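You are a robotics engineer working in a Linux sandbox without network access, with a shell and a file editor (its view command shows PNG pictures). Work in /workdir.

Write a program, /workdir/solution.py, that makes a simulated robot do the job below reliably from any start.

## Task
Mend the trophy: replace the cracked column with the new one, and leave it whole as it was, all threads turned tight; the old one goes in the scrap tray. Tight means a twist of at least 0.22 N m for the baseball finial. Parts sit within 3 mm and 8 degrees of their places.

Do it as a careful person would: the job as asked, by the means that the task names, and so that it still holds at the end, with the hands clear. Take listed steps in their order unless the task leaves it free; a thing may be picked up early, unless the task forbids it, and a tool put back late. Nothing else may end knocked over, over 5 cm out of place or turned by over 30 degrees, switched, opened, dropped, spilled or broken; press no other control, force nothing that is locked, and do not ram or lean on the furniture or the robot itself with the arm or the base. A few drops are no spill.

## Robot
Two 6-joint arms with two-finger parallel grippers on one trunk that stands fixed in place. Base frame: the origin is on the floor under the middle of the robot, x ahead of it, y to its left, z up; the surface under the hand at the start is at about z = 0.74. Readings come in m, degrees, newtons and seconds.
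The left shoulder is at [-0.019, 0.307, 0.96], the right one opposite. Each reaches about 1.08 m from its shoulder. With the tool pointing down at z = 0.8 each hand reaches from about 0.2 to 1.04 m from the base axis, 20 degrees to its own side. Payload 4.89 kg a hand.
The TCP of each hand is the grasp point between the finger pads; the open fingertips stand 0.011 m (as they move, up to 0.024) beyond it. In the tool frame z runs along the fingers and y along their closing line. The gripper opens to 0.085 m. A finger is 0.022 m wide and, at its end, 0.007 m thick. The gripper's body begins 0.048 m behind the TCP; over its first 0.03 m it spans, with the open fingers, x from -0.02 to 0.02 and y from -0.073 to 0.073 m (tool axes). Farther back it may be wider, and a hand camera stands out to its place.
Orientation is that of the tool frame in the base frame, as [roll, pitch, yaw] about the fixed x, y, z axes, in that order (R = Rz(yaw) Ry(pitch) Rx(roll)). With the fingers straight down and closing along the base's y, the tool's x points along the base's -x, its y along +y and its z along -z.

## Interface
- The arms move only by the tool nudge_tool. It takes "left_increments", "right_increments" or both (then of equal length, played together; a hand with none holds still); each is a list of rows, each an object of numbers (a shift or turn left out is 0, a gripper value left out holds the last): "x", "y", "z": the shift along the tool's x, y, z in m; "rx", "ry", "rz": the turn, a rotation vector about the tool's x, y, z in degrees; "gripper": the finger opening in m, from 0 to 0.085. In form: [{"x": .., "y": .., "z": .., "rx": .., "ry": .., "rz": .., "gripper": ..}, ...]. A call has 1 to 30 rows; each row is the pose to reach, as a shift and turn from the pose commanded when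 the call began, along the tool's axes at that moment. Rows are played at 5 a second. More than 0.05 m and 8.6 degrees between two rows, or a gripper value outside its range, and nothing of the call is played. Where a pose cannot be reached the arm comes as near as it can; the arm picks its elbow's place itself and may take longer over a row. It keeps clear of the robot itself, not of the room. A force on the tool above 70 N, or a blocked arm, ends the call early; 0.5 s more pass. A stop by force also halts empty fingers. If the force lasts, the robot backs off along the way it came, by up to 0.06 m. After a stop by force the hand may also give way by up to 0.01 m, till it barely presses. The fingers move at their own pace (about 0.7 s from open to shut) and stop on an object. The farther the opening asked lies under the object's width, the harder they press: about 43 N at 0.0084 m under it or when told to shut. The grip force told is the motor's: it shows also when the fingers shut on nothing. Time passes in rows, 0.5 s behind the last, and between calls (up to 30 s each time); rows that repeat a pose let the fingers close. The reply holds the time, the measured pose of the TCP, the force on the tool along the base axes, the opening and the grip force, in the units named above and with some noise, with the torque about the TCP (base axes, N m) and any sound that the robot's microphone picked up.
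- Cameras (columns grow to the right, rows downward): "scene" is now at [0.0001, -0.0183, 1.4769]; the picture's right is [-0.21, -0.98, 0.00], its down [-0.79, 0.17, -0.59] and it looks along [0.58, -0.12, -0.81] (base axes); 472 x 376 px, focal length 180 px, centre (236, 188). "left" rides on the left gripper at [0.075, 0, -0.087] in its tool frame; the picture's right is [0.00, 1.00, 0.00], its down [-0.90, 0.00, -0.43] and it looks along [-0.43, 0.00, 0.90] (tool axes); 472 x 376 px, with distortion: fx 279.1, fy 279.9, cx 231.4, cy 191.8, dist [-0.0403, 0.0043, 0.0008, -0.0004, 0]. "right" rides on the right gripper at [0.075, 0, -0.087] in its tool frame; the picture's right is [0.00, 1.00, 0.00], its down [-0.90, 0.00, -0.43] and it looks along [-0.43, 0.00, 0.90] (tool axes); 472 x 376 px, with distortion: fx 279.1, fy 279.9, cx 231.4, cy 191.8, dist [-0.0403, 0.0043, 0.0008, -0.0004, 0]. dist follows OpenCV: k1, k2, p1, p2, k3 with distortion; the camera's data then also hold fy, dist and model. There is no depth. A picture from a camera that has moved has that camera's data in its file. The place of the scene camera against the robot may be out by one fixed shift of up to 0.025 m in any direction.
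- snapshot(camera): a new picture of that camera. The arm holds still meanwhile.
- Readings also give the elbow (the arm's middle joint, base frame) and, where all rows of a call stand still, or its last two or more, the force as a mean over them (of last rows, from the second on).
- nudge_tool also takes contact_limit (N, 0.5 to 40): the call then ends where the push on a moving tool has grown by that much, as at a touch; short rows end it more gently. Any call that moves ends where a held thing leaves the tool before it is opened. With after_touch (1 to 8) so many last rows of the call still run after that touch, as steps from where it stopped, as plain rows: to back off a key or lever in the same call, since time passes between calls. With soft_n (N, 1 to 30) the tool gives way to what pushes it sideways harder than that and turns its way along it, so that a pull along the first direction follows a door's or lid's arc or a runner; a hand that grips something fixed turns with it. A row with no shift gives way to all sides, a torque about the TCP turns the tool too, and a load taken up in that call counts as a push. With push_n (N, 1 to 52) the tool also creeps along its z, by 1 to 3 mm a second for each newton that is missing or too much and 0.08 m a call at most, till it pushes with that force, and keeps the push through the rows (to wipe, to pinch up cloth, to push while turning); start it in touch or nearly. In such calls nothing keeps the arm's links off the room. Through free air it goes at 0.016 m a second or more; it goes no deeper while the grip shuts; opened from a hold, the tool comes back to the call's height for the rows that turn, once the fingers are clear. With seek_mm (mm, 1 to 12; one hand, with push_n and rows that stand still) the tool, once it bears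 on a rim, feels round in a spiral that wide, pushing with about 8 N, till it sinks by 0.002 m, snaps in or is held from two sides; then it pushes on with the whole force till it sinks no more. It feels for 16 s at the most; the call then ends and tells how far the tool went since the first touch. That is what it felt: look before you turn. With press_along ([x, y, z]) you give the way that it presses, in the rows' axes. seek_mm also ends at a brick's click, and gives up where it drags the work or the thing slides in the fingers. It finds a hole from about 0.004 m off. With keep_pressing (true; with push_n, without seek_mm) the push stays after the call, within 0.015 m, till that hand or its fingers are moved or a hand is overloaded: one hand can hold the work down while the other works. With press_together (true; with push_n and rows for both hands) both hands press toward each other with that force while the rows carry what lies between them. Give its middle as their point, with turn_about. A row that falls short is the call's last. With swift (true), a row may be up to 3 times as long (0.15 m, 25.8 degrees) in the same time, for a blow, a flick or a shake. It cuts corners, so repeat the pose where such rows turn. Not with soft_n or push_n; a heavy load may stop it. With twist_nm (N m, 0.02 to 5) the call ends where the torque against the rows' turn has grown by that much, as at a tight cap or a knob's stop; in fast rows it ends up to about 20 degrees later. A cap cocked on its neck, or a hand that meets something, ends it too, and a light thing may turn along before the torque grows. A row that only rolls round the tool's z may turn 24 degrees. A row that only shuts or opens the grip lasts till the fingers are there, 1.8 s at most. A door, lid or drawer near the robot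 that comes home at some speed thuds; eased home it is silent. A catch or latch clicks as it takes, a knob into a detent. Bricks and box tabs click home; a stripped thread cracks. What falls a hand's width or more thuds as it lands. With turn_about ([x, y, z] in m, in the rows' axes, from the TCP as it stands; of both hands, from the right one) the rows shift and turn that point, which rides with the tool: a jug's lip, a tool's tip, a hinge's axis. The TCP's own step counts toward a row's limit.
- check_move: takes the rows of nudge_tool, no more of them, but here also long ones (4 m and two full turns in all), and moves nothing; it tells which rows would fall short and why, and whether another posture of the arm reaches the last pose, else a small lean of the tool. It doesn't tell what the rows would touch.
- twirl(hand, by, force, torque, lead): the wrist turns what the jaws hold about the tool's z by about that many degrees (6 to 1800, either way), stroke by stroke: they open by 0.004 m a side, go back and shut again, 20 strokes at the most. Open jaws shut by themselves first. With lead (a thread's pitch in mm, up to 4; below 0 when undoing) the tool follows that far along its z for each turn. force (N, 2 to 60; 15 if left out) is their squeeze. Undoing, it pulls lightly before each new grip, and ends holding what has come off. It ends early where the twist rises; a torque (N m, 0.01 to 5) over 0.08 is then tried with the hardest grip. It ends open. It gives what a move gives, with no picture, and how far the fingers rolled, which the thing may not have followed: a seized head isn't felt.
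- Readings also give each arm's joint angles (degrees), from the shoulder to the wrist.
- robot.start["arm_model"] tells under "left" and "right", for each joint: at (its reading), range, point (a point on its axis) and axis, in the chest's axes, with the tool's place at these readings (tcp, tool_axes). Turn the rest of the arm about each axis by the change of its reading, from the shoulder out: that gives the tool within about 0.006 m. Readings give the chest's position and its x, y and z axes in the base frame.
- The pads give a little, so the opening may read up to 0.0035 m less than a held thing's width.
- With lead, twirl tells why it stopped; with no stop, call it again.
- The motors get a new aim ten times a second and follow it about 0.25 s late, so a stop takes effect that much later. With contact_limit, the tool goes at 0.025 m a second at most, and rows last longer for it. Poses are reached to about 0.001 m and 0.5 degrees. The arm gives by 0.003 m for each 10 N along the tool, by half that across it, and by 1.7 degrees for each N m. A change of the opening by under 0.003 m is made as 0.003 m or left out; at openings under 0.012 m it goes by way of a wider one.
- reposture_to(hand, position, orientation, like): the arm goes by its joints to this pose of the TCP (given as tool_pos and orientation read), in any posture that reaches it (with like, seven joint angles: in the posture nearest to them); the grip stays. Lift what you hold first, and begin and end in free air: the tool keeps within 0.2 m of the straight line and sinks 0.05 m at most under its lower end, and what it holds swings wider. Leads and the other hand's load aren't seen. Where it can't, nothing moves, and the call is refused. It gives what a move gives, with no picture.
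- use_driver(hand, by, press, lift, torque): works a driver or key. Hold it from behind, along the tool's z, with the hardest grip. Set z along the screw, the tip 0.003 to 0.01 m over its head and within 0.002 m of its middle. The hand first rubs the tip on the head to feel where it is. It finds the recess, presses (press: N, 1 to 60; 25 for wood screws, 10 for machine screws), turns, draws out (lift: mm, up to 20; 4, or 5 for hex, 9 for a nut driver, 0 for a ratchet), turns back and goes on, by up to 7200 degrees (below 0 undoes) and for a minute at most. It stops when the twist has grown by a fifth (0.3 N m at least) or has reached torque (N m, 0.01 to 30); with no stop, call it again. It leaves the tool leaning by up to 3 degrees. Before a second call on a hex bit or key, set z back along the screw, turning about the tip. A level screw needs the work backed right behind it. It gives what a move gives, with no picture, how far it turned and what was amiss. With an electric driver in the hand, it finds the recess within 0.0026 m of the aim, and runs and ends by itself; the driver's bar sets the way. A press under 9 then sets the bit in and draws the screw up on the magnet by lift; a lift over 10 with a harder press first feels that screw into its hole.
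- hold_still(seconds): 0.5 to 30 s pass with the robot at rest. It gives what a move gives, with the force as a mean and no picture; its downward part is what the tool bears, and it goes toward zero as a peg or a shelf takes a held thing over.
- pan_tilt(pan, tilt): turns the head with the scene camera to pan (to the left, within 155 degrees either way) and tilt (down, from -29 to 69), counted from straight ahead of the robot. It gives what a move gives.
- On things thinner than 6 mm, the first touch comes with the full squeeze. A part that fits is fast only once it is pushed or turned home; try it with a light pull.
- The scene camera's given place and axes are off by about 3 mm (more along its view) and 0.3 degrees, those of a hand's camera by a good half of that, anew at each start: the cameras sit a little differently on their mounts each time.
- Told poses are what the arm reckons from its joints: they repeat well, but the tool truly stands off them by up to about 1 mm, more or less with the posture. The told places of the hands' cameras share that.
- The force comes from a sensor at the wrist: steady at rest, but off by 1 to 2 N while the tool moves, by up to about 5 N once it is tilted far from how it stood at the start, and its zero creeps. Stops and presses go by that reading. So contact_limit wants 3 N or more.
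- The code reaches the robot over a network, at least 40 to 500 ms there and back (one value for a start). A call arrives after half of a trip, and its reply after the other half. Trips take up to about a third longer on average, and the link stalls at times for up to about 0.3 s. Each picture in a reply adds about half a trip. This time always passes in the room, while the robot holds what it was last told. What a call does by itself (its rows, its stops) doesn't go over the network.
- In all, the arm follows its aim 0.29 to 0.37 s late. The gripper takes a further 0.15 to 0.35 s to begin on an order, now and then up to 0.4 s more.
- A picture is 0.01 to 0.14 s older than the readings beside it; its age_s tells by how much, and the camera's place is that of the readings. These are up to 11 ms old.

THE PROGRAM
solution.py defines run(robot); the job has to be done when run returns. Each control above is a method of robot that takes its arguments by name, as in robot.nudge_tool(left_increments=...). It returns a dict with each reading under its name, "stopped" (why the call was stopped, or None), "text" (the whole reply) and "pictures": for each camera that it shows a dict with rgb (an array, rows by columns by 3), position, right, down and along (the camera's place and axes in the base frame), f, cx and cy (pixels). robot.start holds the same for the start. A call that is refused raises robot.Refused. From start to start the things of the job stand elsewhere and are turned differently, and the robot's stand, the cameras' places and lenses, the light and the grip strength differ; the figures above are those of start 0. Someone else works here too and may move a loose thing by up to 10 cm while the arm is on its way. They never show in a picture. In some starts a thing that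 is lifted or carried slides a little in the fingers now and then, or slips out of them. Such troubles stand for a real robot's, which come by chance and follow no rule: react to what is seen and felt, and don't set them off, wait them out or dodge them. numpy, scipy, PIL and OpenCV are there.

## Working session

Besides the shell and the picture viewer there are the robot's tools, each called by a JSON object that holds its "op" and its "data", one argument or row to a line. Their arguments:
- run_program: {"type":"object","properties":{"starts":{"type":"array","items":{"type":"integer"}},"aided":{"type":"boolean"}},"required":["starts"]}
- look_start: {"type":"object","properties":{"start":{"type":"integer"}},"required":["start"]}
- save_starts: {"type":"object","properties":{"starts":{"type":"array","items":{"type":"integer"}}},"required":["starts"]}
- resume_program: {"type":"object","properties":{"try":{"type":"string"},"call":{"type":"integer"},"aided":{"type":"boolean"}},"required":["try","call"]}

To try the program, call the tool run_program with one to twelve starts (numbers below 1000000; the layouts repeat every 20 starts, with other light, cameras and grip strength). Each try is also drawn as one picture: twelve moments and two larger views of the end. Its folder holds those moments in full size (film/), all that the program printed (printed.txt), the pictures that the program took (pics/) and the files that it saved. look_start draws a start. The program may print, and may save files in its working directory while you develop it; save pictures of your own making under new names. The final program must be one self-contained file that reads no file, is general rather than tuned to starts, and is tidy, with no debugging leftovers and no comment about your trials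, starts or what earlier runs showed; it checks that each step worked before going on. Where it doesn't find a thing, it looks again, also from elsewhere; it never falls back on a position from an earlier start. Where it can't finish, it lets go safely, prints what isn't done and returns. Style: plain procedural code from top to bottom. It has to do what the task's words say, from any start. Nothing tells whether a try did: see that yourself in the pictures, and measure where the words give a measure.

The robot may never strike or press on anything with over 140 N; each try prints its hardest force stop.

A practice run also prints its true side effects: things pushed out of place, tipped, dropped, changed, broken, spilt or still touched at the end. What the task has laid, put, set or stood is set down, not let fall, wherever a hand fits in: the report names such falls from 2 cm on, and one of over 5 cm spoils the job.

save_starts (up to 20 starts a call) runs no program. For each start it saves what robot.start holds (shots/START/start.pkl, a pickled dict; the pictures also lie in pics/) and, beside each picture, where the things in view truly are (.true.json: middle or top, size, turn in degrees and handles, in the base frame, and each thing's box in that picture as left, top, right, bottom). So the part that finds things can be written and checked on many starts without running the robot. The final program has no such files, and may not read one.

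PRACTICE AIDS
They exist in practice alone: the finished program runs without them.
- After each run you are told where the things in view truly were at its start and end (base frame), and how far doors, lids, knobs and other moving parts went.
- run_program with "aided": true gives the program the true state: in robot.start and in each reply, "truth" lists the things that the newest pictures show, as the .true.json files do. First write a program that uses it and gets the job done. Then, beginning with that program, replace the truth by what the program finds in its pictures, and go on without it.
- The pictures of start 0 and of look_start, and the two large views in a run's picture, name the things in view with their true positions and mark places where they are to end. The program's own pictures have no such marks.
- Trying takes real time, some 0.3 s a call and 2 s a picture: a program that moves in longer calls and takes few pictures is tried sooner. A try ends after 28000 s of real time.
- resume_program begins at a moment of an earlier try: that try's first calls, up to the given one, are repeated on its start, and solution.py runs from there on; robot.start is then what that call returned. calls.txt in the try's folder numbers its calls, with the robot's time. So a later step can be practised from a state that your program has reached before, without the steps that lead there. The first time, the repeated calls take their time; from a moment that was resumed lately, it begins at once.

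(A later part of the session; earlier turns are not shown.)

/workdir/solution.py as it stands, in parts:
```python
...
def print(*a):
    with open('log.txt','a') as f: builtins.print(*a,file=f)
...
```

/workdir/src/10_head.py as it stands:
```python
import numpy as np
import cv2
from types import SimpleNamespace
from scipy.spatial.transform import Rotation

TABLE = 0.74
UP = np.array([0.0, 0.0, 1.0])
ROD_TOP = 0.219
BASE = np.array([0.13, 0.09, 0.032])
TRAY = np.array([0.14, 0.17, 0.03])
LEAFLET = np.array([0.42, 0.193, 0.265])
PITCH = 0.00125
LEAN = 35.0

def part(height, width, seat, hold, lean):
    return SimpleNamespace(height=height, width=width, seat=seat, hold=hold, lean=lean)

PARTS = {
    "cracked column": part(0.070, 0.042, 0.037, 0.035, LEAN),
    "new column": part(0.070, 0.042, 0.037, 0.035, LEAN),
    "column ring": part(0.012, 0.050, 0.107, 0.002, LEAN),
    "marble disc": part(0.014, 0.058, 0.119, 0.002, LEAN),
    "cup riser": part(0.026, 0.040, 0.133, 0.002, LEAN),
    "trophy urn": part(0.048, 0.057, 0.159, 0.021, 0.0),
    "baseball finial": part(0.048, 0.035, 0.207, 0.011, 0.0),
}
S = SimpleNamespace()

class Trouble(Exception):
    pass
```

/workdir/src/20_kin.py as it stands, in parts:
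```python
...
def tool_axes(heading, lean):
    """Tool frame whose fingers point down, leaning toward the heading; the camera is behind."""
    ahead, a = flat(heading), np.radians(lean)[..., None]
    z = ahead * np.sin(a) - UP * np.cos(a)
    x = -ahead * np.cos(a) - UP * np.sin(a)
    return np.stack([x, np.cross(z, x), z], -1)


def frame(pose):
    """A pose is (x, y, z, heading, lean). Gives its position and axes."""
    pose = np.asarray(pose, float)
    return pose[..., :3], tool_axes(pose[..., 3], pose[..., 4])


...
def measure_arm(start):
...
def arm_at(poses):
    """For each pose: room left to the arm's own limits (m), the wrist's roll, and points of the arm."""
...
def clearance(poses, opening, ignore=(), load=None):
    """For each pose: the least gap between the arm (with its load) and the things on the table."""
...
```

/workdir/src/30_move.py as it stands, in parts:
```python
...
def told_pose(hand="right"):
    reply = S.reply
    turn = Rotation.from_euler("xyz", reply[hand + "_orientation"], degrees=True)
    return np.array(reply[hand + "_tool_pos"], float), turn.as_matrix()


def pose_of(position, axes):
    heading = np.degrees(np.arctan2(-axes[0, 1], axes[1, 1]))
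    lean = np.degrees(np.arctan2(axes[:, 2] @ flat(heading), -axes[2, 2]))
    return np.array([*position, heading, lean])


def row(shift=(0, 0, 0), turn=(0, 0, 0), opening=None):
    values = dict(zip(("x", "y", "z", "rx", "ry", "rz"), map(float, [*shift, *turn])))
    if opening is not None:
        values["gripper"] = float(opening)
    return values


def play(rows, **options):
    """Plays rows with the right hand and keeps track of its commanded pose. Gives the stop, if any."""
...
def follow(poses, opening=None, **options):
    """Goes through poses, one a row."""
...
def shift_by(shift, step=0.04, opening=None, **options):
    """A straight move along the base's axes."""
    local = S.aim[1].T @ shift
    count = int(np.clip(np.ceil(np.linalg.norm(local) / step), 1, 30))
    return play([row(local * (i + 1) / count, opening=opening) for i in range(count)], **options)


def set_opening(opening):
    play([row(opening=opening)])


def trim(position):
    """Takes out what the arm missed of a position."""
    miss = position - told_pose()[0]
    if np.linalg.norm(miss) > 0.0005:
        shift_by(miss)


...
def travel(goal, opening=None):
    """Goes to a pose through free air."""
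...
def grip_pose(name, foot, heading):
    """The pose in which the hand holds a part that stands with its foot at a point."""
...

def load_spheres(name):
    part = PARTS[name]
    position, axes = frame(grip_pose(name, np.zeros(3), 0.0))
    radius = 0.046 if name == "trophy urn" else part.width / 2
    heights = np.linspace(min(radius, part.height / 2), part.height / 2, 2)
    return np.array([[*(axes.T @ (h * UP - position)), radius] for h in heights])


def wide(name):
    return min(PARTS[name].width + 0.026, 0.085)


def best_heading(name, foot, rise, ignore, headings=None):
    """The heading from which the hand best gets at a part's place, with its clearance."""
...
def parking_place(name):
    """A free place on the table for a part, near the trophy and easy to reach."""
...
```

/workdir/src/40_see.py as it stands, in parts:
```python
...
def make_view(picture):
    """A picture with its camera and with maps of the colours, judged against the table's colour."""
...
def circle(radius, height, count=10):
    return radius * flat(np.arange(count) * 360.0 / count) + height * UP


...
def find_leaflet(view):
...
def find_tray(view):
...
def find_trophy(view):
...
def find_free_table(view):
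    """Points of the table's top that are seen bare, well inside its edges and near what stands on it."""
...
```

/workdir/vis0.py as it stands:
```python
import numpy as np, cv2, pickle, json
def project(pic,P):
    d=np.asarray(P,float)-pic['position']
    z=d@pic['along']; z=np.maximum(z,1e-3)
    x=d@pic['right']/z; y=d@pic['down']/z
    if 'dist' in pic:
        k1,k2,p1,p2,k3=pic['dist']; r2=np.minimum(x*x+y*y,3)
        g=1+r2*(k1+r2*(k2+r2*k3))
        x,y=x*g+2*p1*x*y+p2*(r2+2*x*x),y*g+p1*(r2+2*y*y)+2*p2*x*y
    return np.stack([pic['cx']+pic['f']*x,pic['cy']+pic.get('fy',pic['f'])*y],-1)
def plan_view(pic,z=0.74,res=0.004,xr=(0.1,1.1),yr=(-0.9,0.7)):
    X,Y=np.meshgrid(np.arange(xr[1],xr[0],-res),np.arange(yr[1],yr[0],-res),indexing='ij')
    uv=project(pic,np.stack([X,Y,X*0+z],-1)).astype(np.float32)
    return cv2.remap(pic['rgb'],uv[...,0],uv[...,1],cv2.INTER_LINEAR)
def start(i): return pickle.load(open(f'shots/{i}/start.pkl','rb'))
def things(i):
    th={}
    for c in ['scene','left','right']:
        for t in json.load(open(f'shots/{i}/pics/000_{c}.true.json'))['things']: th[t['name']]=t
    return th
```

View /workdir/my/a.png

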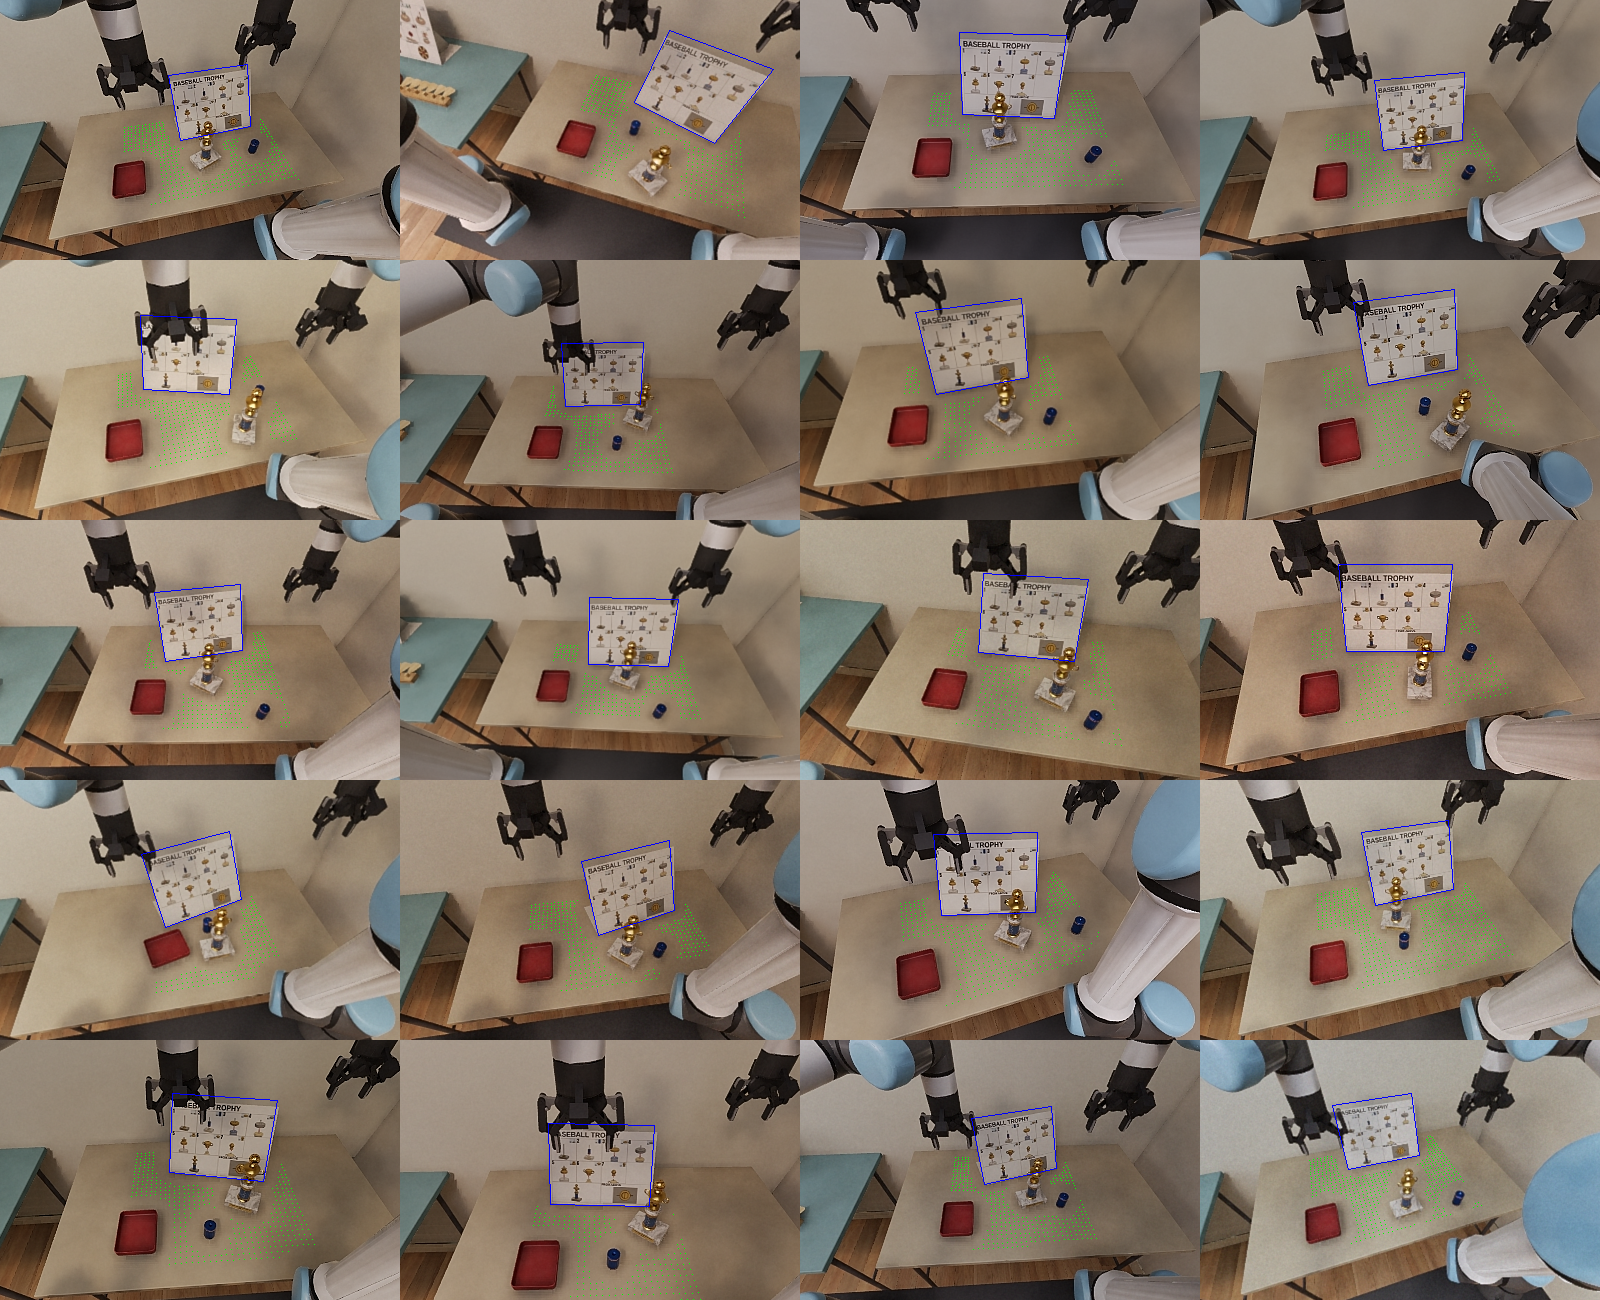

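```bash
cd /workdir && cat > src/50_aided.py <<'EOF'


# ---------------------------------------------------------------- truth-based finders (practice only)

def look(label, camera="right"):
    reply = S.robot.snapshot(camera=camera)
    LOG_LOOK(label, camera, reply)
    return reply


def true_thing(view, name):
    for t in view.get("truth", []):
        if t["name"] == name:
            return t


def locate_trophy(view):
    t = true_thing(view, "trophy base")
    if t is not None:
        S.trophy = np.array([*t["centre"][:2], t["yaw"]])
    return t is not None


def locate_part(view, name):
    t = true_thing(view, name)
    if t is None or t["tilt"] > 10:
        return None
    return np.array([*t["centre"][:2], t["yaw"]])


def locate_held(view):
    t = true_thing(view, S.held)
    position, axes = told_pose()
    if t is None or np.linalg.norm(t["centre"] - position) > 0.06:
        return False
    S.grip = axes.T @ (np.array(t["centre"]) - PARTS[S.held].height / 2 * UP - position), axes.T @ UP
    LOG("grip", S.held, (S.grip[0] * 1000).round(1), "tilt", t["tilt"])
    return True


def survey():
    view = make_view(S.robot.start["pictures"]["scene"])
    S.leaflet, S.tray, S.trophy = find_leaflet(view), find_tray(view), find_trophy(view)
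    S.loose["new column"] = locate_part(S.robot.start, "new column")
    S.free = find_free_table(view)
    LOG("survey", S.leaflet, S.tray, S.trophy, S.loose, len(S.free))
EOF
cat > src/60_job.py <<'EOF'


# ---------------------------------------------------------------- the job

def park_left():
    position, axes = told_pose("left")
    shift = axes.T @ (np.array([0.40, 0.50, 1.20]) - position)
    count = int(np.ceil(np.linalg.norm(shift) / 0.045))
    S.reply = S.robot.nudge_tool(left_increments=[row(shift * (i + 1) / count) for i in range(count)])


def seat(name):
    return np.array([*S.trophy[:2], TABLE + PARTS[name].seat])


def over_rod():
    return np.array([*S.trophy[:2], TABLE + ROD_TOP + 0.016])


def heading_for(position, roll):
    """The heading at which the upright hand has a given roll of the wrist."""
    return arm_at(np.r_[position, 0.0, 0.0])[1] - roll


def roll_by(angle, sink=0.0, step=23.5, **options):
    count = int(np.ceil(abs(angle) / step))
    return play([row((0, 0, sink * (i + 1) / count), (0, 0, angle * (i + 1) / count)) for i in range(count)], **options)


def rest_force():
    play([row()] * 3)
    return np.array(S.reply["right_mean force"])


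def close_on(name):
    play([row(opening=PARTS[name].width - 0.012)] * 2)
    LOG("width", name, S.reply["right_gripper_width"])
    if abs(S.reply["right_gripper_width"] - PARTS[name].width + 0.002) > 0.005:
        raise Trouble("missed the " + name)
    S.held = name


def carry_pose(foot, heading):
    """The pose that has the held part upright with its foot at a point."""
    offset, axis = S.grip
    lean = np.degrees(np.arctan2(-axis[0], -axis[2]))
    return np.r_[foot - tool_axes(np.float64(heading), lean) @ offset, heading, lean]


def note_grip(foot):
    position, axes = S.aim
    S.grip = axes.T @ (foot - position), axes.T @ UP


def check_held(label):
    if not locate_held(look(label)):
        for camera in ("scene", "left"):
            look("lost", camera)
        raise Trouble("lost the " + S.held)


def centre_on_trophy():
    for height, roll in ((0.33, 0), (0.285, -120), (0.285, 0), (0.285, 120), (0.27, 165)):
        position = np.array([*S.trophy[:2], TABLE + height])
        travel(np.r_[position, heading_for(position, roll), 0.0], 0.085)
        locate_trophy(look("ball"))


def unscrew():
    name = "baseball finial"
    pose = grip_pose(name, seat(name), S.aim and pose_of(*S.aim)[3])
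    trim(np.r_[pose[:2], told_pose()[0][2]])
    zero = rest_force()
    shift_by((pose[2] - told_pose()[0][2]) * UP, 0.005, contact_limit=5)
    look("ball_in")
    trim(pose[:3])
    for stroke in range(14):
        close_on(name)
        if stroke == 0:
            for i in range(5):
                roll_by(-6)
                play([row()] * 2)
            roll_by(-300, -PITCH * 330 / 360)
        else:
            roll_by(-330, -PITCH * 330 / 360)
        pulls = 0
        while pulls < 2:
            play([row((0, 0, -0.0015))] * 3)
            pulls += 1
            if S.reply["right_mean force"][2] - zero[2] < -2.0:
                break
        else:
            break
        play([row((0, 0, 0.0015 * pulls)), row((0, 0, 0.0015 * pulls), opening=0.046)])
        roll_by(330)
    else:
        raise Trouble("the finial does not come off")
    S.stack.pop()
    shift_by(0.025 * UP, 0.005, contact_limit=6)
    S.grip = np.array([0, 0, 0.035]), np.array([0, 0, -1.0])
    view = look("off")
    locate_trophy(view)
    locate_held(view)


def headings_for(name, yaw):
    return [yaw, yaw + 180] if name == "trophy urn" else None


def take_off(name):
    rise = over_rod()[2] - seat(name)[2]
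    heading, gap = best_heading(name, seat(name), rise, ("trophy",), headings_for(name, S.trophy[2]))
    LOG("take_off", name, heading, gap)
    travel(grip_pose(name, over_rod(), heading), wide(name))
    locate_trophy(look("before_off"))
    trim(grip_pose(name, over_rod(), heading)[:3])
    shift_by(-(rise - 0.03) * UP, 0.02)
    look("near_off")
    shift_by(-0.03 * UP, 0.005, contact_limit=5)
    trim(grip_pose(name, seat(name), heading)[:3])
    close_on(name)
    note_grip(seat(name))
    S.stack.pop()
    shift_by(rise * UP, 0.005, contact_limit=8)
    check_held("off")


def set_down(spot, heading):
    name = S.held
    travel(carry_pose(spot + 0.035 * UP, heading))
    check_held("before_down")
    follow([carry_pose(spot + 0.02 * UP, heading)])
    shift_by(-0.025 * UP, 0.004, contact_limit=4)
    set_opening(wide(name))
    S.held = None
    shift_by(0.08 * UP, 0.02)
    place = locate_part(look("down"), name)
    if place is None:
        raise Trouble("the " + name + " does not stand")
    S.loose[name] = place


def pick_up(name):
    for attempt in range(4):
        foot = np.r_[S.loose[name][:2], TABLE]
        heading, gap = best_heading(name, foot, 0.08, (name,), headings_for(name, S.loose[name][2]))
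        LOG("pick_up", name, heading, gap)
        travel(grip_pose(name, foot + 0.08 * UP, heading), wide(name))
        place = locate_part(look("before_up"), name)
        if place is None:
            place = locate_part(look("search", "scene"), name)
            if place is None:
                raise Trouble("cannot find the " + name)
        S.loose[name] = place
        if np.linalg.norm(place[:2] - foot[:2]) > 0.01:
            LOG("MOVED", name)
            continue
        foot = np.r_[place[:2], TABLE]
        trim(grip_pose(name, foot + 0.08 * UP, heading)[:3])
        shift_by(-0.08 * UP, 0.005, contact_limit=5)
        place = locate_part(look("at_up"), name)
        if place is None or np.linalg.norm(place[:2] - foot[:2]) > 0.004:
            LOG("MOVED LATE", name)
            shift_by(0.08 * UP, 0.02)
            continue
        close_on(name)
        note_grip(foot)
        del S.loose[name]
        shift_by(0.05 * UP, 0.015)
        check_held("up")
        return
    raise Trouble("cannot get hold of the " + name)


def bring_over_rod(heading):
    travel(carry_pose(over_rod() + 0.01 * UP, heading))
    view = look("over_high")
    locate_trophy(view)
    locate_held(view)
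    follow([carry_pose(over_rod(), heading)])
    trim(carry_pose(over_rod(), heading)[:3])
    check_held("over")


def put_on(name):
    rise = over_rod()[2] - seat(name)[2]
    heading, gap = best_heading(name, seat(name), rise, ("trophy",), headings_for(name, S.trophy[2]))
    LOG("put_on", name, heading, gap)
    bring_over_rod(heading)
    shift_by(-0.03 * UP, 0.004, contact_limit=5)
    look("entered")
    left = told_pose()[0][2] - carry_pose(seat(name), heading)[2]
    shift_by(-(left + 0.004) * UP, 0.005, contact_limit=5)
    left = told_pose()[0][2] - carry_pose(seat(name), heading)[2]
    LOG("left", name, left)
    look("seated")
    if left > 0.005:
        raise Trouble("the " + name + " does not go down the rod")
    set_opening(wide(name))
    S.held = None
    S.stack.append(name)
    shift_by(0.03 * UP, 0.01)
    look("near_on")
    shift_by((rise - 0.03) * UP, 0.02)
    locate_trophy(look("on"))


def screw_on():
    name = "baseball finial"
    bring_over_rod(heading_for(over_rod(), -165))
    zero = rest_force()
    shift_by(-0.03 * UP, 0.002, contact_limit=3)
    rest_force()
    look("finial_set")
    tight = False
    for stroke in range(12):
        foot = told_pose()[0] + told_pose()[1] @ S.grip[0]
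        LOG("stroke", stroke, "above seat", foot[2] - seat(name)[2])
        if stroke:
            close_on(name)
        if stroke < 4:
            stop = roll_by(330, PITCH * 330 / 360, twist_nm=0.15)
        else:
            for i in range(11):
                stop = roll_by(30, PITCH * 30 / 360, 10, twist_nm=0.1)
                if stop or abs(S.reply["right_wrist_torque"][2]) > 0.12:
                    stop = True
                    break
        if stop:
            for i in range(25):
                play([row(turn=(0, 0, 3))] * 4)
                if abs(S.reply["right_wrist_torque"][2]) > 0.4:
                    tight = True
                    break
                if S.reply["right_joint angles"][6] > 170:
                    break
        rest_force()
        set_opening(0.046)
        if tight:
            break
        roll_by(-165 - S.reply["right_joint angles"][6])
    S.held = None
    S.stack.append(name)
    set_opening(0.085)
    shift_by(0.06 * UP, 0.02)
    look("end")


def run(robot):
    S.robot, S.reply = robot, robot.start
    S.arm, S.aim = measure_arm(robot.start), told_pose()
    S.leaflet = S.tray = S.trophy = S.free = S.held = None
    S.loose, S.stack = {}, ["cracked column"] + ORDER[1:]
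    try:
        survey()
        park_left()
        look("survey", "scene")
        look("survey")
        centre_on_trophy()
        unscrew()
        set_down(*parking_place("baseball finial"))
        while len(S.stack) > 1:
            take_off(S.stack[-1])
            set_down(*parking_place(S.held))
        take_off("cracked column")
        t = true_thing(look("tray", "scene"), "scrap")
        S.tray = np.array([*t["top"][:2], S.tray[2]])
        spot = np.r_[S.tray[:2], TABLE + 0.004]
        set_down(spot, best_heading(S.held, spot, 0.08, ("tray",))[0])
        for name in ORDER[:-1]:
            pick_up(name)
            put_on(name)
        pick_up(ORDER[-1])
        screw_on()
        shift_by(0.08 * UP)
        look("end", "scene")
    except Trouble as trouble:
        print("Not done:", trouble)
        LOG("TROUBLE", trouble)
        for camera in ("scene", "right"):
            look("trouble", camera)
EOF
python3 - <<'EOF'
s=open('/workdir/src/10_head.py').read()
s=s.replace('S = SimpleNamespace()','ORDER = list(PARTS)[1:]\nS = SimpleNamespace()')
open('/workdir/src/10_head.py','w').write(s)
EOF
cat > src/90_dev.py <<'EOF'


import pickle as _pickle, time as _time
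_D = SimpleNamespace(n=0, seen={}, t0=_time.time(), calls=0)
def LOG(*a):
    with open("log.txt", "a") as f:
        print(*[np.round(x, 4).tolist() if isinstance(x, (np.ndarray, float, np.floating)) else x for x in a], file=f)
def _truth(reply):
    out = []
    for t in reply.get("truth", []):
        if "centre" not in t: continue
        now = (*t["centre"], t["yaw"], t["tilt"])
        if _D.seen.get(t["name"]) != now:
            out.append("%s %s y%s t%s" % (t["name"].split()[-1] if "column" not in t["name"] else t["name"], t["centre"], t["yaw"], t["tilt"]))
        _D.seen[t["name"]] = now
    if out: LOG("      =", "; ".join(out))
def LOG_PLAY(rows, options):
    r = S.reply
    last = {k: round(v, 4) for k, v in rows[-1].items() if abs(v) > 1e-5}
    LOG("  play", r["clock"], "real", round(_time.time() - _D.t0), len(rows), last, options or "", "|", pose_of(*told_pose()), "F", r.get("right_mean force") or r["right_force"],
        "T", r["right_wrist_torque"], "w", r["right_gripper_width"], r["right_grip_force"], "j7", r["right_joint angles"][6], "err", (1000 * (told_pose()[0] - S.aim[0])).round(1), "STOP " + r["stopped"] if r["stopped"] else "")
    for l in r["text"].split("\n"):
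        if l.strip() and not l.startswith(("chest", "head", "left_", "right_", "clock", "right joints allow", "left joints allow")): LOG("      |", l[:300])
    _truth(r)
def LOG_LOOK(label, camera, reply):
    _D.n += 1
    name = "%03d_%s_%s_%s" % (_D.n, label, camera, (S.held or "none").replace(" ", "-"))
    state = dict(trophy=S.trophy, tray=S.tray, leaflet=S.leaflet, loose=dict(S.loose), stack=list(S.stack), held=S.held, grip=getattr(S, "grip", None), free=S.free,
                 reply={k: v for k, v in S.reply.items() if k not in ("pictures", "arm_model", "truth")}, cal=getattr(S, "calibration", None))
    if "pictures" in reply:
        _pickle.dump((reply["pictures"][camera], reply.get("truth"), state), open(name + ".pkl", "wb"))
    LOG("LOOK", name)
    _truth(reply)
EOF
cat > build.sh <<'EOF'
#!/bin/bash
cd /workdir && cat "$@" > solution.py && python3 -m py_compile solution.py && wc -l solution.py
EOF
chmod +x build.sh; ./build.sh src/10_head.py src/20_kin.py src/30_move.py src/40_see.py src/50_aided.py src/60_job.py src/90_dev.py
cat > mock.py <<'EOF'
import sys,os,copy,numpy as np,pickle,importlib.util,time
from scipy.spatial.transform import Rotation as Rot
import vis0,kin0
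class Mock:
    class Refused(Exception): pass
    def __init__(s,i,M):
        s.M=M; s.start=dict(vis0.start(i)); th=vis0.things(i); s.start['truth']=list(th.values())
        s.th=copy.deepcopy(th); s.r={k:v for k,v in s.start.items() if k not in('pictures','truth')}
        s.p=np.array(s.r['right_tool_pos']); s.R=Rot.from_euler('xyz',s.r['right_orientation'],degrees=True).as_matrix()
        s.w=0.085; s.held=None; s.t=0; s.turns=0; s.minroom=1; s.mingap=1; s.rows=0; s.where=None
        b=th['trophy base']
        for n,P in M.PARTS.items():
            if n!='new column': s.th[n]=dict(name=n,centre=[*b['centre'][:2],0.74+P.seat+P.height/2],yaw=b['yaw'],tilt=0)
    def snapshot(s,camera): return dict(truth=copy.deepcopy(list(s.th.values())))
    def nudge_tool(s,right_increments=None,left_increments=None,**kw):
        M=s.M; stop=None
        rows=right_increments or []
        assert len(rows)<=30
        p0,R0=s.p,s.R
        for r in rows:
            p=p0+R0@[r['x'],r['y'],r['z']]; R=R0@Rot.from_rotvec([r['rx'],r['ry'],r['rz']],degrees=True).as_matrix()
            rv=Rot.from_matrix(s.R.T@R).as_rotvec(degrees=True); d=np.linalg.norm(p-s.p)
            assert d<=0.05,d
            assert np.linalg.norm(rv)<=8.6 or (abs(rv[2])<=24 and np.hypot(*rv[:2])<0.1 and d<0.001),rv
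            s.t+=max(0.2,d/0.025 if 'contact_limit' in kw else 0)
            s.p,s.R=p,R
            pose=M.pose_of(p,R); room,roll,_=M.arm_at(pose); s.minroom=min(s.minroom,room)
            assert abs(roll)<175 and (abs(roll-s.r['right_joint angles'][6])<60),(roll,s.r['right_joint angles'][6])
            s.r['right_joint angles']=[0]*6+[float(roll)]
            if not kw and len(rows)>4 and abs(rv[2])<10:
                g=M.clearance(pose[None],s.w,load=M.load_spheres(M.S.held) if M.S.held else None,ignore=('trophy',) if np.linalg.norm(p[:2]-M.S.trophy[:2])<0.02 else ())[0]
                if g<s.mingap: s.mingap=g; s.where=pose.round(3)
            if s.held:
                s.th[s.held]['centre']=(p+R@s.rel).tolist(); s.th[s.held]['yaw']=pose[3]+s.relyaw
            if 'gripper' in r:
                s.w=r['gripper']
                if s.held and s.w>M.PARTS[s.held].width:
                    c=s.th[s.held]['centre']; s.held=None
                for n,P in M.PARTS.items():
                    foot=np.array(s.th[n]['centre'])-[0,0,P.height/2]
                    if not s.held and abs(s.w-P.width+0.012)<1e-6 and np.linalg.norm(M.grip_pose(n,foot,pose[3])[:3]-p)<0.012:
                        s.held=n; s.rel=R.T@(s.th[n]['centre']-p); s.relyaw=s.th[n]['yaw']-pose[3]
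            if s.held: s.w=M.PARTS[s.held].width-0.002
        s.t+=0.5
        f=[0,0,0]; T=[0,0,0]
        if s.held=='baseball finial' and 'new column' in M.S.loose and s.th[s.held]['centre'][2]<0.979 and s.th[s.held]['centre'][2]>0.96: f=[0,0,-4]
        if s.held=='baseball finial' and 'new column' in M.S.stack and kw.get('twist_nm')==0.1: stop='twist'
        if rows and rows[-1]['rz']==3: T=[0,0,0.5]
        s.r.update({'right_tool_pos':s.p.tolist(),'right_orientation':Rot.from_matrix(s.R).as_euler('xyz',degrees=True).tolist(),'right_gripper_width':s.w,'stopped':stop,'clock':round(s.t,1),'right_mean force':f,'right_wrist_torque':T,'text':''})
        return dict(s.r)
if __name__=='__main__':
    for i in map(int,sys.argv[1:]):
        os.chdir('/workdir')
        spec=importlib.util.spec_from_file_location('sol','/workdir/solution.py'); M=importlib.util.module_from_spec(spec); spec.loader.exec_module(M)
        m=Mock(i,M); os.makedirs(f'/tmp/mock/{i}',exist_ok=True); os.chdir(f'/tmp/mock/{i}'); open('log.txt','w').close()
        t=time.time(); M.run(m)
        L=open('log.txt').read().split('\n')
        print(i,'sim',round(m.t),'cpu',round(time.time()-t,1),'room',round(m.minroom,3),'gap',round(m.mingap,3),m.where,'mingrasp gap',min(float(l.split()[-1]) for l in L if l.startswith(('take_off','put_on','pick_up'))),'bad routes',[l for l in L if l.startswith('route') and float(l.split()[2])<-int(l.split()[1])-1])
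EOF
python3 mock.py $(seq 0 19)
```

```text
845 solution.py
0 sim 392 cpu 1.2 room 0.001 gap 0.003 [ 0.475 -0.183  1.001 12.5   35.   ] mingrasp gap 0.0402 bad routes ['route 24 -27.7']
1 sim 379 cpu 1.0 room 0.016 gap 0.009 [  0.414   0.234   0.839 120.     35.   ] mingrasp gap 0.0378 bad routes []
2 sim 387 cpu 1.2 room 0.035 gap 0.009 [ 0.405  0.234  0.839 50.    35.   ] mingrasp gap 0.0359 bad routes []
3 sim 380 cpu 1.2 room 0.029 gap 0.008 [ 0.439 -0.121  1.017 76.667  0.   ] mingrasp gap 0.0379 bad routes ['route 23 -26.7', 'route 24 -26.9']
4 sim 389 cpu 1.3 room -0.004 gap 0.006 [  0.414  -0.338   1.    102.857  35.   ] mingrasp gap 0.0271 bad routes []
5 sim 377 cpu 1.1 room 0.045 gap 0.001 [ 0.576 -0.213  1.017 58.    -0.   ] mingrasp gap 0.0354 bad routes ['route 24 -25.3']
6 sim 383 cpu 1.0 room 0.045 gap 0.006 [ 0.472 -0.108  0.98   5.    35.   ] mingrasp gap 0.0375 bad routes []
7 sim 384 cpu 0.9 room -0.029 gap 0.0 [  0.374  -0.332   1.017 116.3     0.   ] mingrasp gap 0.0363 bad routes ['route 15 -102.3']
8 sim 375 cpu 0.8 room 0.034 gap 0.003 [ 0.548 -0.099  1.017 50.     0.   ] mingrasp gap 0.0389 bad routes []
9 sim 377 cpu 0.9 room 0.051 gap -0.0 [ 0.543 -0.111  1.017 59.556 -0.   ] mingrasp gap 0.0421 bad routes ['route 14 -16.0']
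10 sim 377 cpu 0.9 room 0.037 gap 0.001 [ 0.569 -0.143  1.017 59.556  0.   ] mingrasp gap 0.0421 bad routes ['route 12 -15.0']
11 sim 384 cpu 1.0 room -0.005 gap 0.004 [  0.373  -0.208   1.    -75.385  35.   ] mingrasp gap 0.0331 bad routes []
12 sim 385 cpu 0.9 room -0.007 gap 0.005 [ 0.408 -0.14   1.017 86.667  0.   ] mingrasp gap 0.0354 bad routes ['route 12 -13.2', 'route 12 -13.8']
13 sim 378 cpu 1.1 room 0.03 gap 0.009 [ 0.404  0.185  0.839 40.    35.   ] mingrasp gap 0.0387 bad routes []
14 sim 380 cpu 1.1 room 0.022 gap 0.002 [ 0.502 -0.266  1.001 -7.778 35.   ] mingrasp gap 0.0411 bad routes []
15 sim 386 cpu 1.1 room 0.035 gap 0.007 [ 0.626 -0.143  0.983 12.5   35.   ] mingrasp gap 0.0356 bad routes ['route 18 -21.2']
16 sim 381 cpu 1.2 room 0.032 gap -0.0 [ 0.533 -0.242  1.     7.5   35.   ] mingrasp gap 0.0371 bad routes []
17 sim 375 cpu 1.2 room 0.037 gap 0.0 [ 0.533 -0.223  1.001 17.273 35.   ] mingrasp gap 0.0439 bad routes ['route 23 -24.3']
18 sim 376 cpu 1.1 room 0.029 gap 0.009 [  0.578  -0.245   1.017 -78.333  -0.   ] mingrasp gap 0.0366 bad routes ['route 24 -27.7']
19 sim 387 cpu 1.2 room 0.016 gap 0.006 [ 0.501 -0.263  0.984  1.587 35.   ] mingrasp gap 0.0382 bad routes ['route 15 -16.7']
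```

```bash
cd /workdir && python3 - <<'EOF'
s=open('src/30_move.py').read()
a=s.index('def load_spheres'); b=s.index('def wide(')
s=s[:a]+'''def load_spheres(name):
    """Spheres in the tool frame that cover a held part."""
    part = PARTS[name]
    position, axes = frame(grip_pose(name, np.zeros(3), 0.0))
    points = [circle(radius, height, 8) for radius in (0.004, part.width / 2 - 0.004)
              for height in (0.006, part.height - 0.006)]
    if name == "trophy urn":
        points.append(circle(0.04, 0.025, 2))
    points = (np.vstack(points) - position) @ axes
    return np.column_stack([points, np.full(len(points), 0.006)])


'''+s[b:]
open('src/30_move.py','w').write(s)
EOF
./build.sh src/10_head.py src/20_kin.py src/30_move.py src/40_see.py src/50_aided.py src/60_job.py src/90_dev.py; python3 mock.py $(seq 0 19); grep -v "^  play\|^      =" /tmp/mock/7/log.txt | head -70
```

```text
849 solution.py
0 sim 400 cpu 1.5 room -0.006 gap 0.009 [ 0.454  0.185  0.839 40.    35.   ] mingrasp gap 0.0402 bad routes []
1 sim 386 cpu 1.3 room 0.016 gap 0.009 [  0.414   0.234   0.839 120.     35.   ] mingrasp gap 0.0378 bad routes ['route 10 -12.7']
2 sim 391 cpu 1.3 room 0.035 gap 0.009 [ 0.405  0.234  0.839 50.    35.   ] mingrasp gap 0.0359 bad routes []
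3 sim 387 cpu 1.3 room 0.029 gap 0.009 [ 0.404  0.235  0.839 40.    35.   ] mingrasp gap 0.0379 bad routes []
4 sim 397 cpu 1.4 room -0.004 gap 0.009 [  0.464   0.184   0.839 120.     35.   ] mingrasp gap 0.0271 bad routes []
5 sim 384 cpu 1.2 room 0.045 gap 0.009 [  0.461   0.233   0.839 100.     35.   ] mingrasp gap 0.0354 bad routes []
6 sim 388 cpu 1.3 room 0.045 gap 0.009 [ 0.453  0.29   0.839 -0.    35.   ] mingrasp gap 0.0375 bad routes ['route 14 -15.2']
7 sim 390 cpu 1.3 room -0.029 gap 0.009 [ 0.406  0.084  0.839 60.    35.   ] mingrasp gap 0.0363 bad routes ['route 15 -102.3']
8 sim 380 cpu 1.2 room 0.034 gap 0.009 [ 0.454  0.185  0.839 40.    35.   ] mingrasp gap 0.0389 bad routes ['route 12 -15.3', 'route 15 -17.4']
9 sim 382 cpu 1.2 room 0.051 gap 0.009 [ 0.454  0.236  0.839 30.    35.   ] mingrasp gap 0.0421 bad routes []
10 sim 380 cpu 1.2 room 0.037 gap 0.009 [ 0.504  0.286  0.839 30.    35.   ] mingrasp gap 0.0421 bad routes ['route 17 -19.4']
11 sim 390 cpu 1.4 room -0.005 gap 0.009 [  0.412   0.183   0.839 110.     35.   ] mingrasp gap 0.0331 bad routes ['route 14 -15.4', 'route 10 -12.2']
12 sim 394 cpu 1.2 room -0.007 gap 0.009 [  0.46    0.048   0.839 -20.     35.   ] mingrasp gap 0.0354 bad routes []
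13 sim 383 cpu 1.3 room 0.03 gap 0.009 [ 0.404  0.185  0.839 40.    35.   ] mingrasp gap 0.0387 bad routes ['route 13 -15.9', 'route 12 -14.8']
14 sim 386 cpu 1.2 room 0.022 gap 0.009 [ 0.454  0.135  0.839 40.    35.   ] mingrasp gap 0.0411 bad routes ['route 14 -15.1', 'route 13 -14.2']
15 sim 392 cpu 1.2 room 0.031 gap 0.009 [ 0.455  0.134  0.839 50.    35.   ] mingrasp gap 0.0356 bad routes ['route 18 -21.2']
16 sim 388 cpu 1.3 room 0.032 gap 0.009 [ 0.404  0.185  0.839 40.    35.   ] mingrasp gap 0.0371 bad routes []
17 sim 381 cpu 1.2 room 0.037 gap 0.009 [ 0.405  0.184  0.839 50.    35.   ] mingrasp gap 0.0439 bad routes []
18 sim 384 cpu 1.2 room 0.029 gap 0.009 [ 0.454  0.135  0.839 40.    35.   ] mingrasp gap 0.0366 bad routes ['route 11 -13.7']
19 sim 394 cpu 1.3 room -0.006 gap 0.009 [ 0.503  0.14   0.839 -0.    35.   ] mingrasp gap 0.0382 bad routes []
survey [0.771, -0.2705, -90.0] [0.414, 0.093, -90.5] [0.35, -0.308, -52.0] {'new column': array([ 0.475, -0.258, 43.   ])} 327
LOOK 001_survey_scene_none
LOOK 002_survey_right_none
route 15 -102.3
LOOK 003_ball_right_none
route 15 -15
LOOK 004_ball_right_none
route 15 -15
LOOK 005_ball_right_none
route 15 -15
LOOK 006_ball_right_none
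route 6 -6
LOOK 007_ball_right_none
LOOK 008_ball_in_right_none
width baseball finial 0.033
width baseball finial 0.033
width baseball finial 0.033
width baseball finial 0.033
width baseball finial 0.033
width baseball finial 0.033
LOOK 009_off_right_baseball-finial
grip baseball finial [0.0, -0.0, 35.0] tilt 0
route 27 -27
LOOK 010_before_down_right_baseball-finial
grip baseball finial [0.0, 0.0, 35.0] tilt 0
LOOK 011_down_right_none
take_off trophy urn 124.0 0.0658
route 17 -17
LOOK 012_before_off_right_none
LOOK 013_near_off_right_none
width trophy urn 0.055
LOOK 014_off_right_trophy-urn
grip trophy urn [0.0, 0.0, 41.6] tilt 0
route 30 -30
LOOK 015_before_down_right_trophy-urn
grip trophy urn [0.0, 0.0, 41.6] tilt 0
LOOK 016_down_right_none
take_off cup riser 300.0 0.0592
route 12 -12
LOOK 017_before_off_right_none
LOOK 018_near_off_right_none
width cup riser 0.038
LOOK 019_off_right_cup-riser
grip cup riser [9.7, -0.0, 26.8] tilt 0
route 15 -15
LOOK 020_before_down_right_cup-riser
grip cup riser [9.7, -0.0, 26.8] tilt 0
LOOK 021_down_right_none
take_off marble disc 290.0 0.0778
route 11 -11
LOOK 022_before_off_right_none
LOOK 023_near_off_right_none
width marble disc 0.056
LOOK 024_off_right_marble-disc
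grip marble disc [9.7, -0.0, 23.8] tilt 0
route 16 -16
LOOK 025_before_down_right_marble-disc
grip marble disc [9.7, 0.0, 23.8] tilt 0
LOOK 026_down_right_none
take_off column ring 290.0 0.0729
route 15 -15
LOOK 027_before_off_right_none
LOOK 028_near_off_right_none
width column ring 0.048
LOOK 029_off_right_column-ring
grip column ring [9.7, -0.0, 25.3] tilt 0
route 29 -29
LOOK 030_before_down_right_column-ring
grip column ring [9.7, -0.0, 25.3] tilt 0
LOOK 031_down_right_none
```

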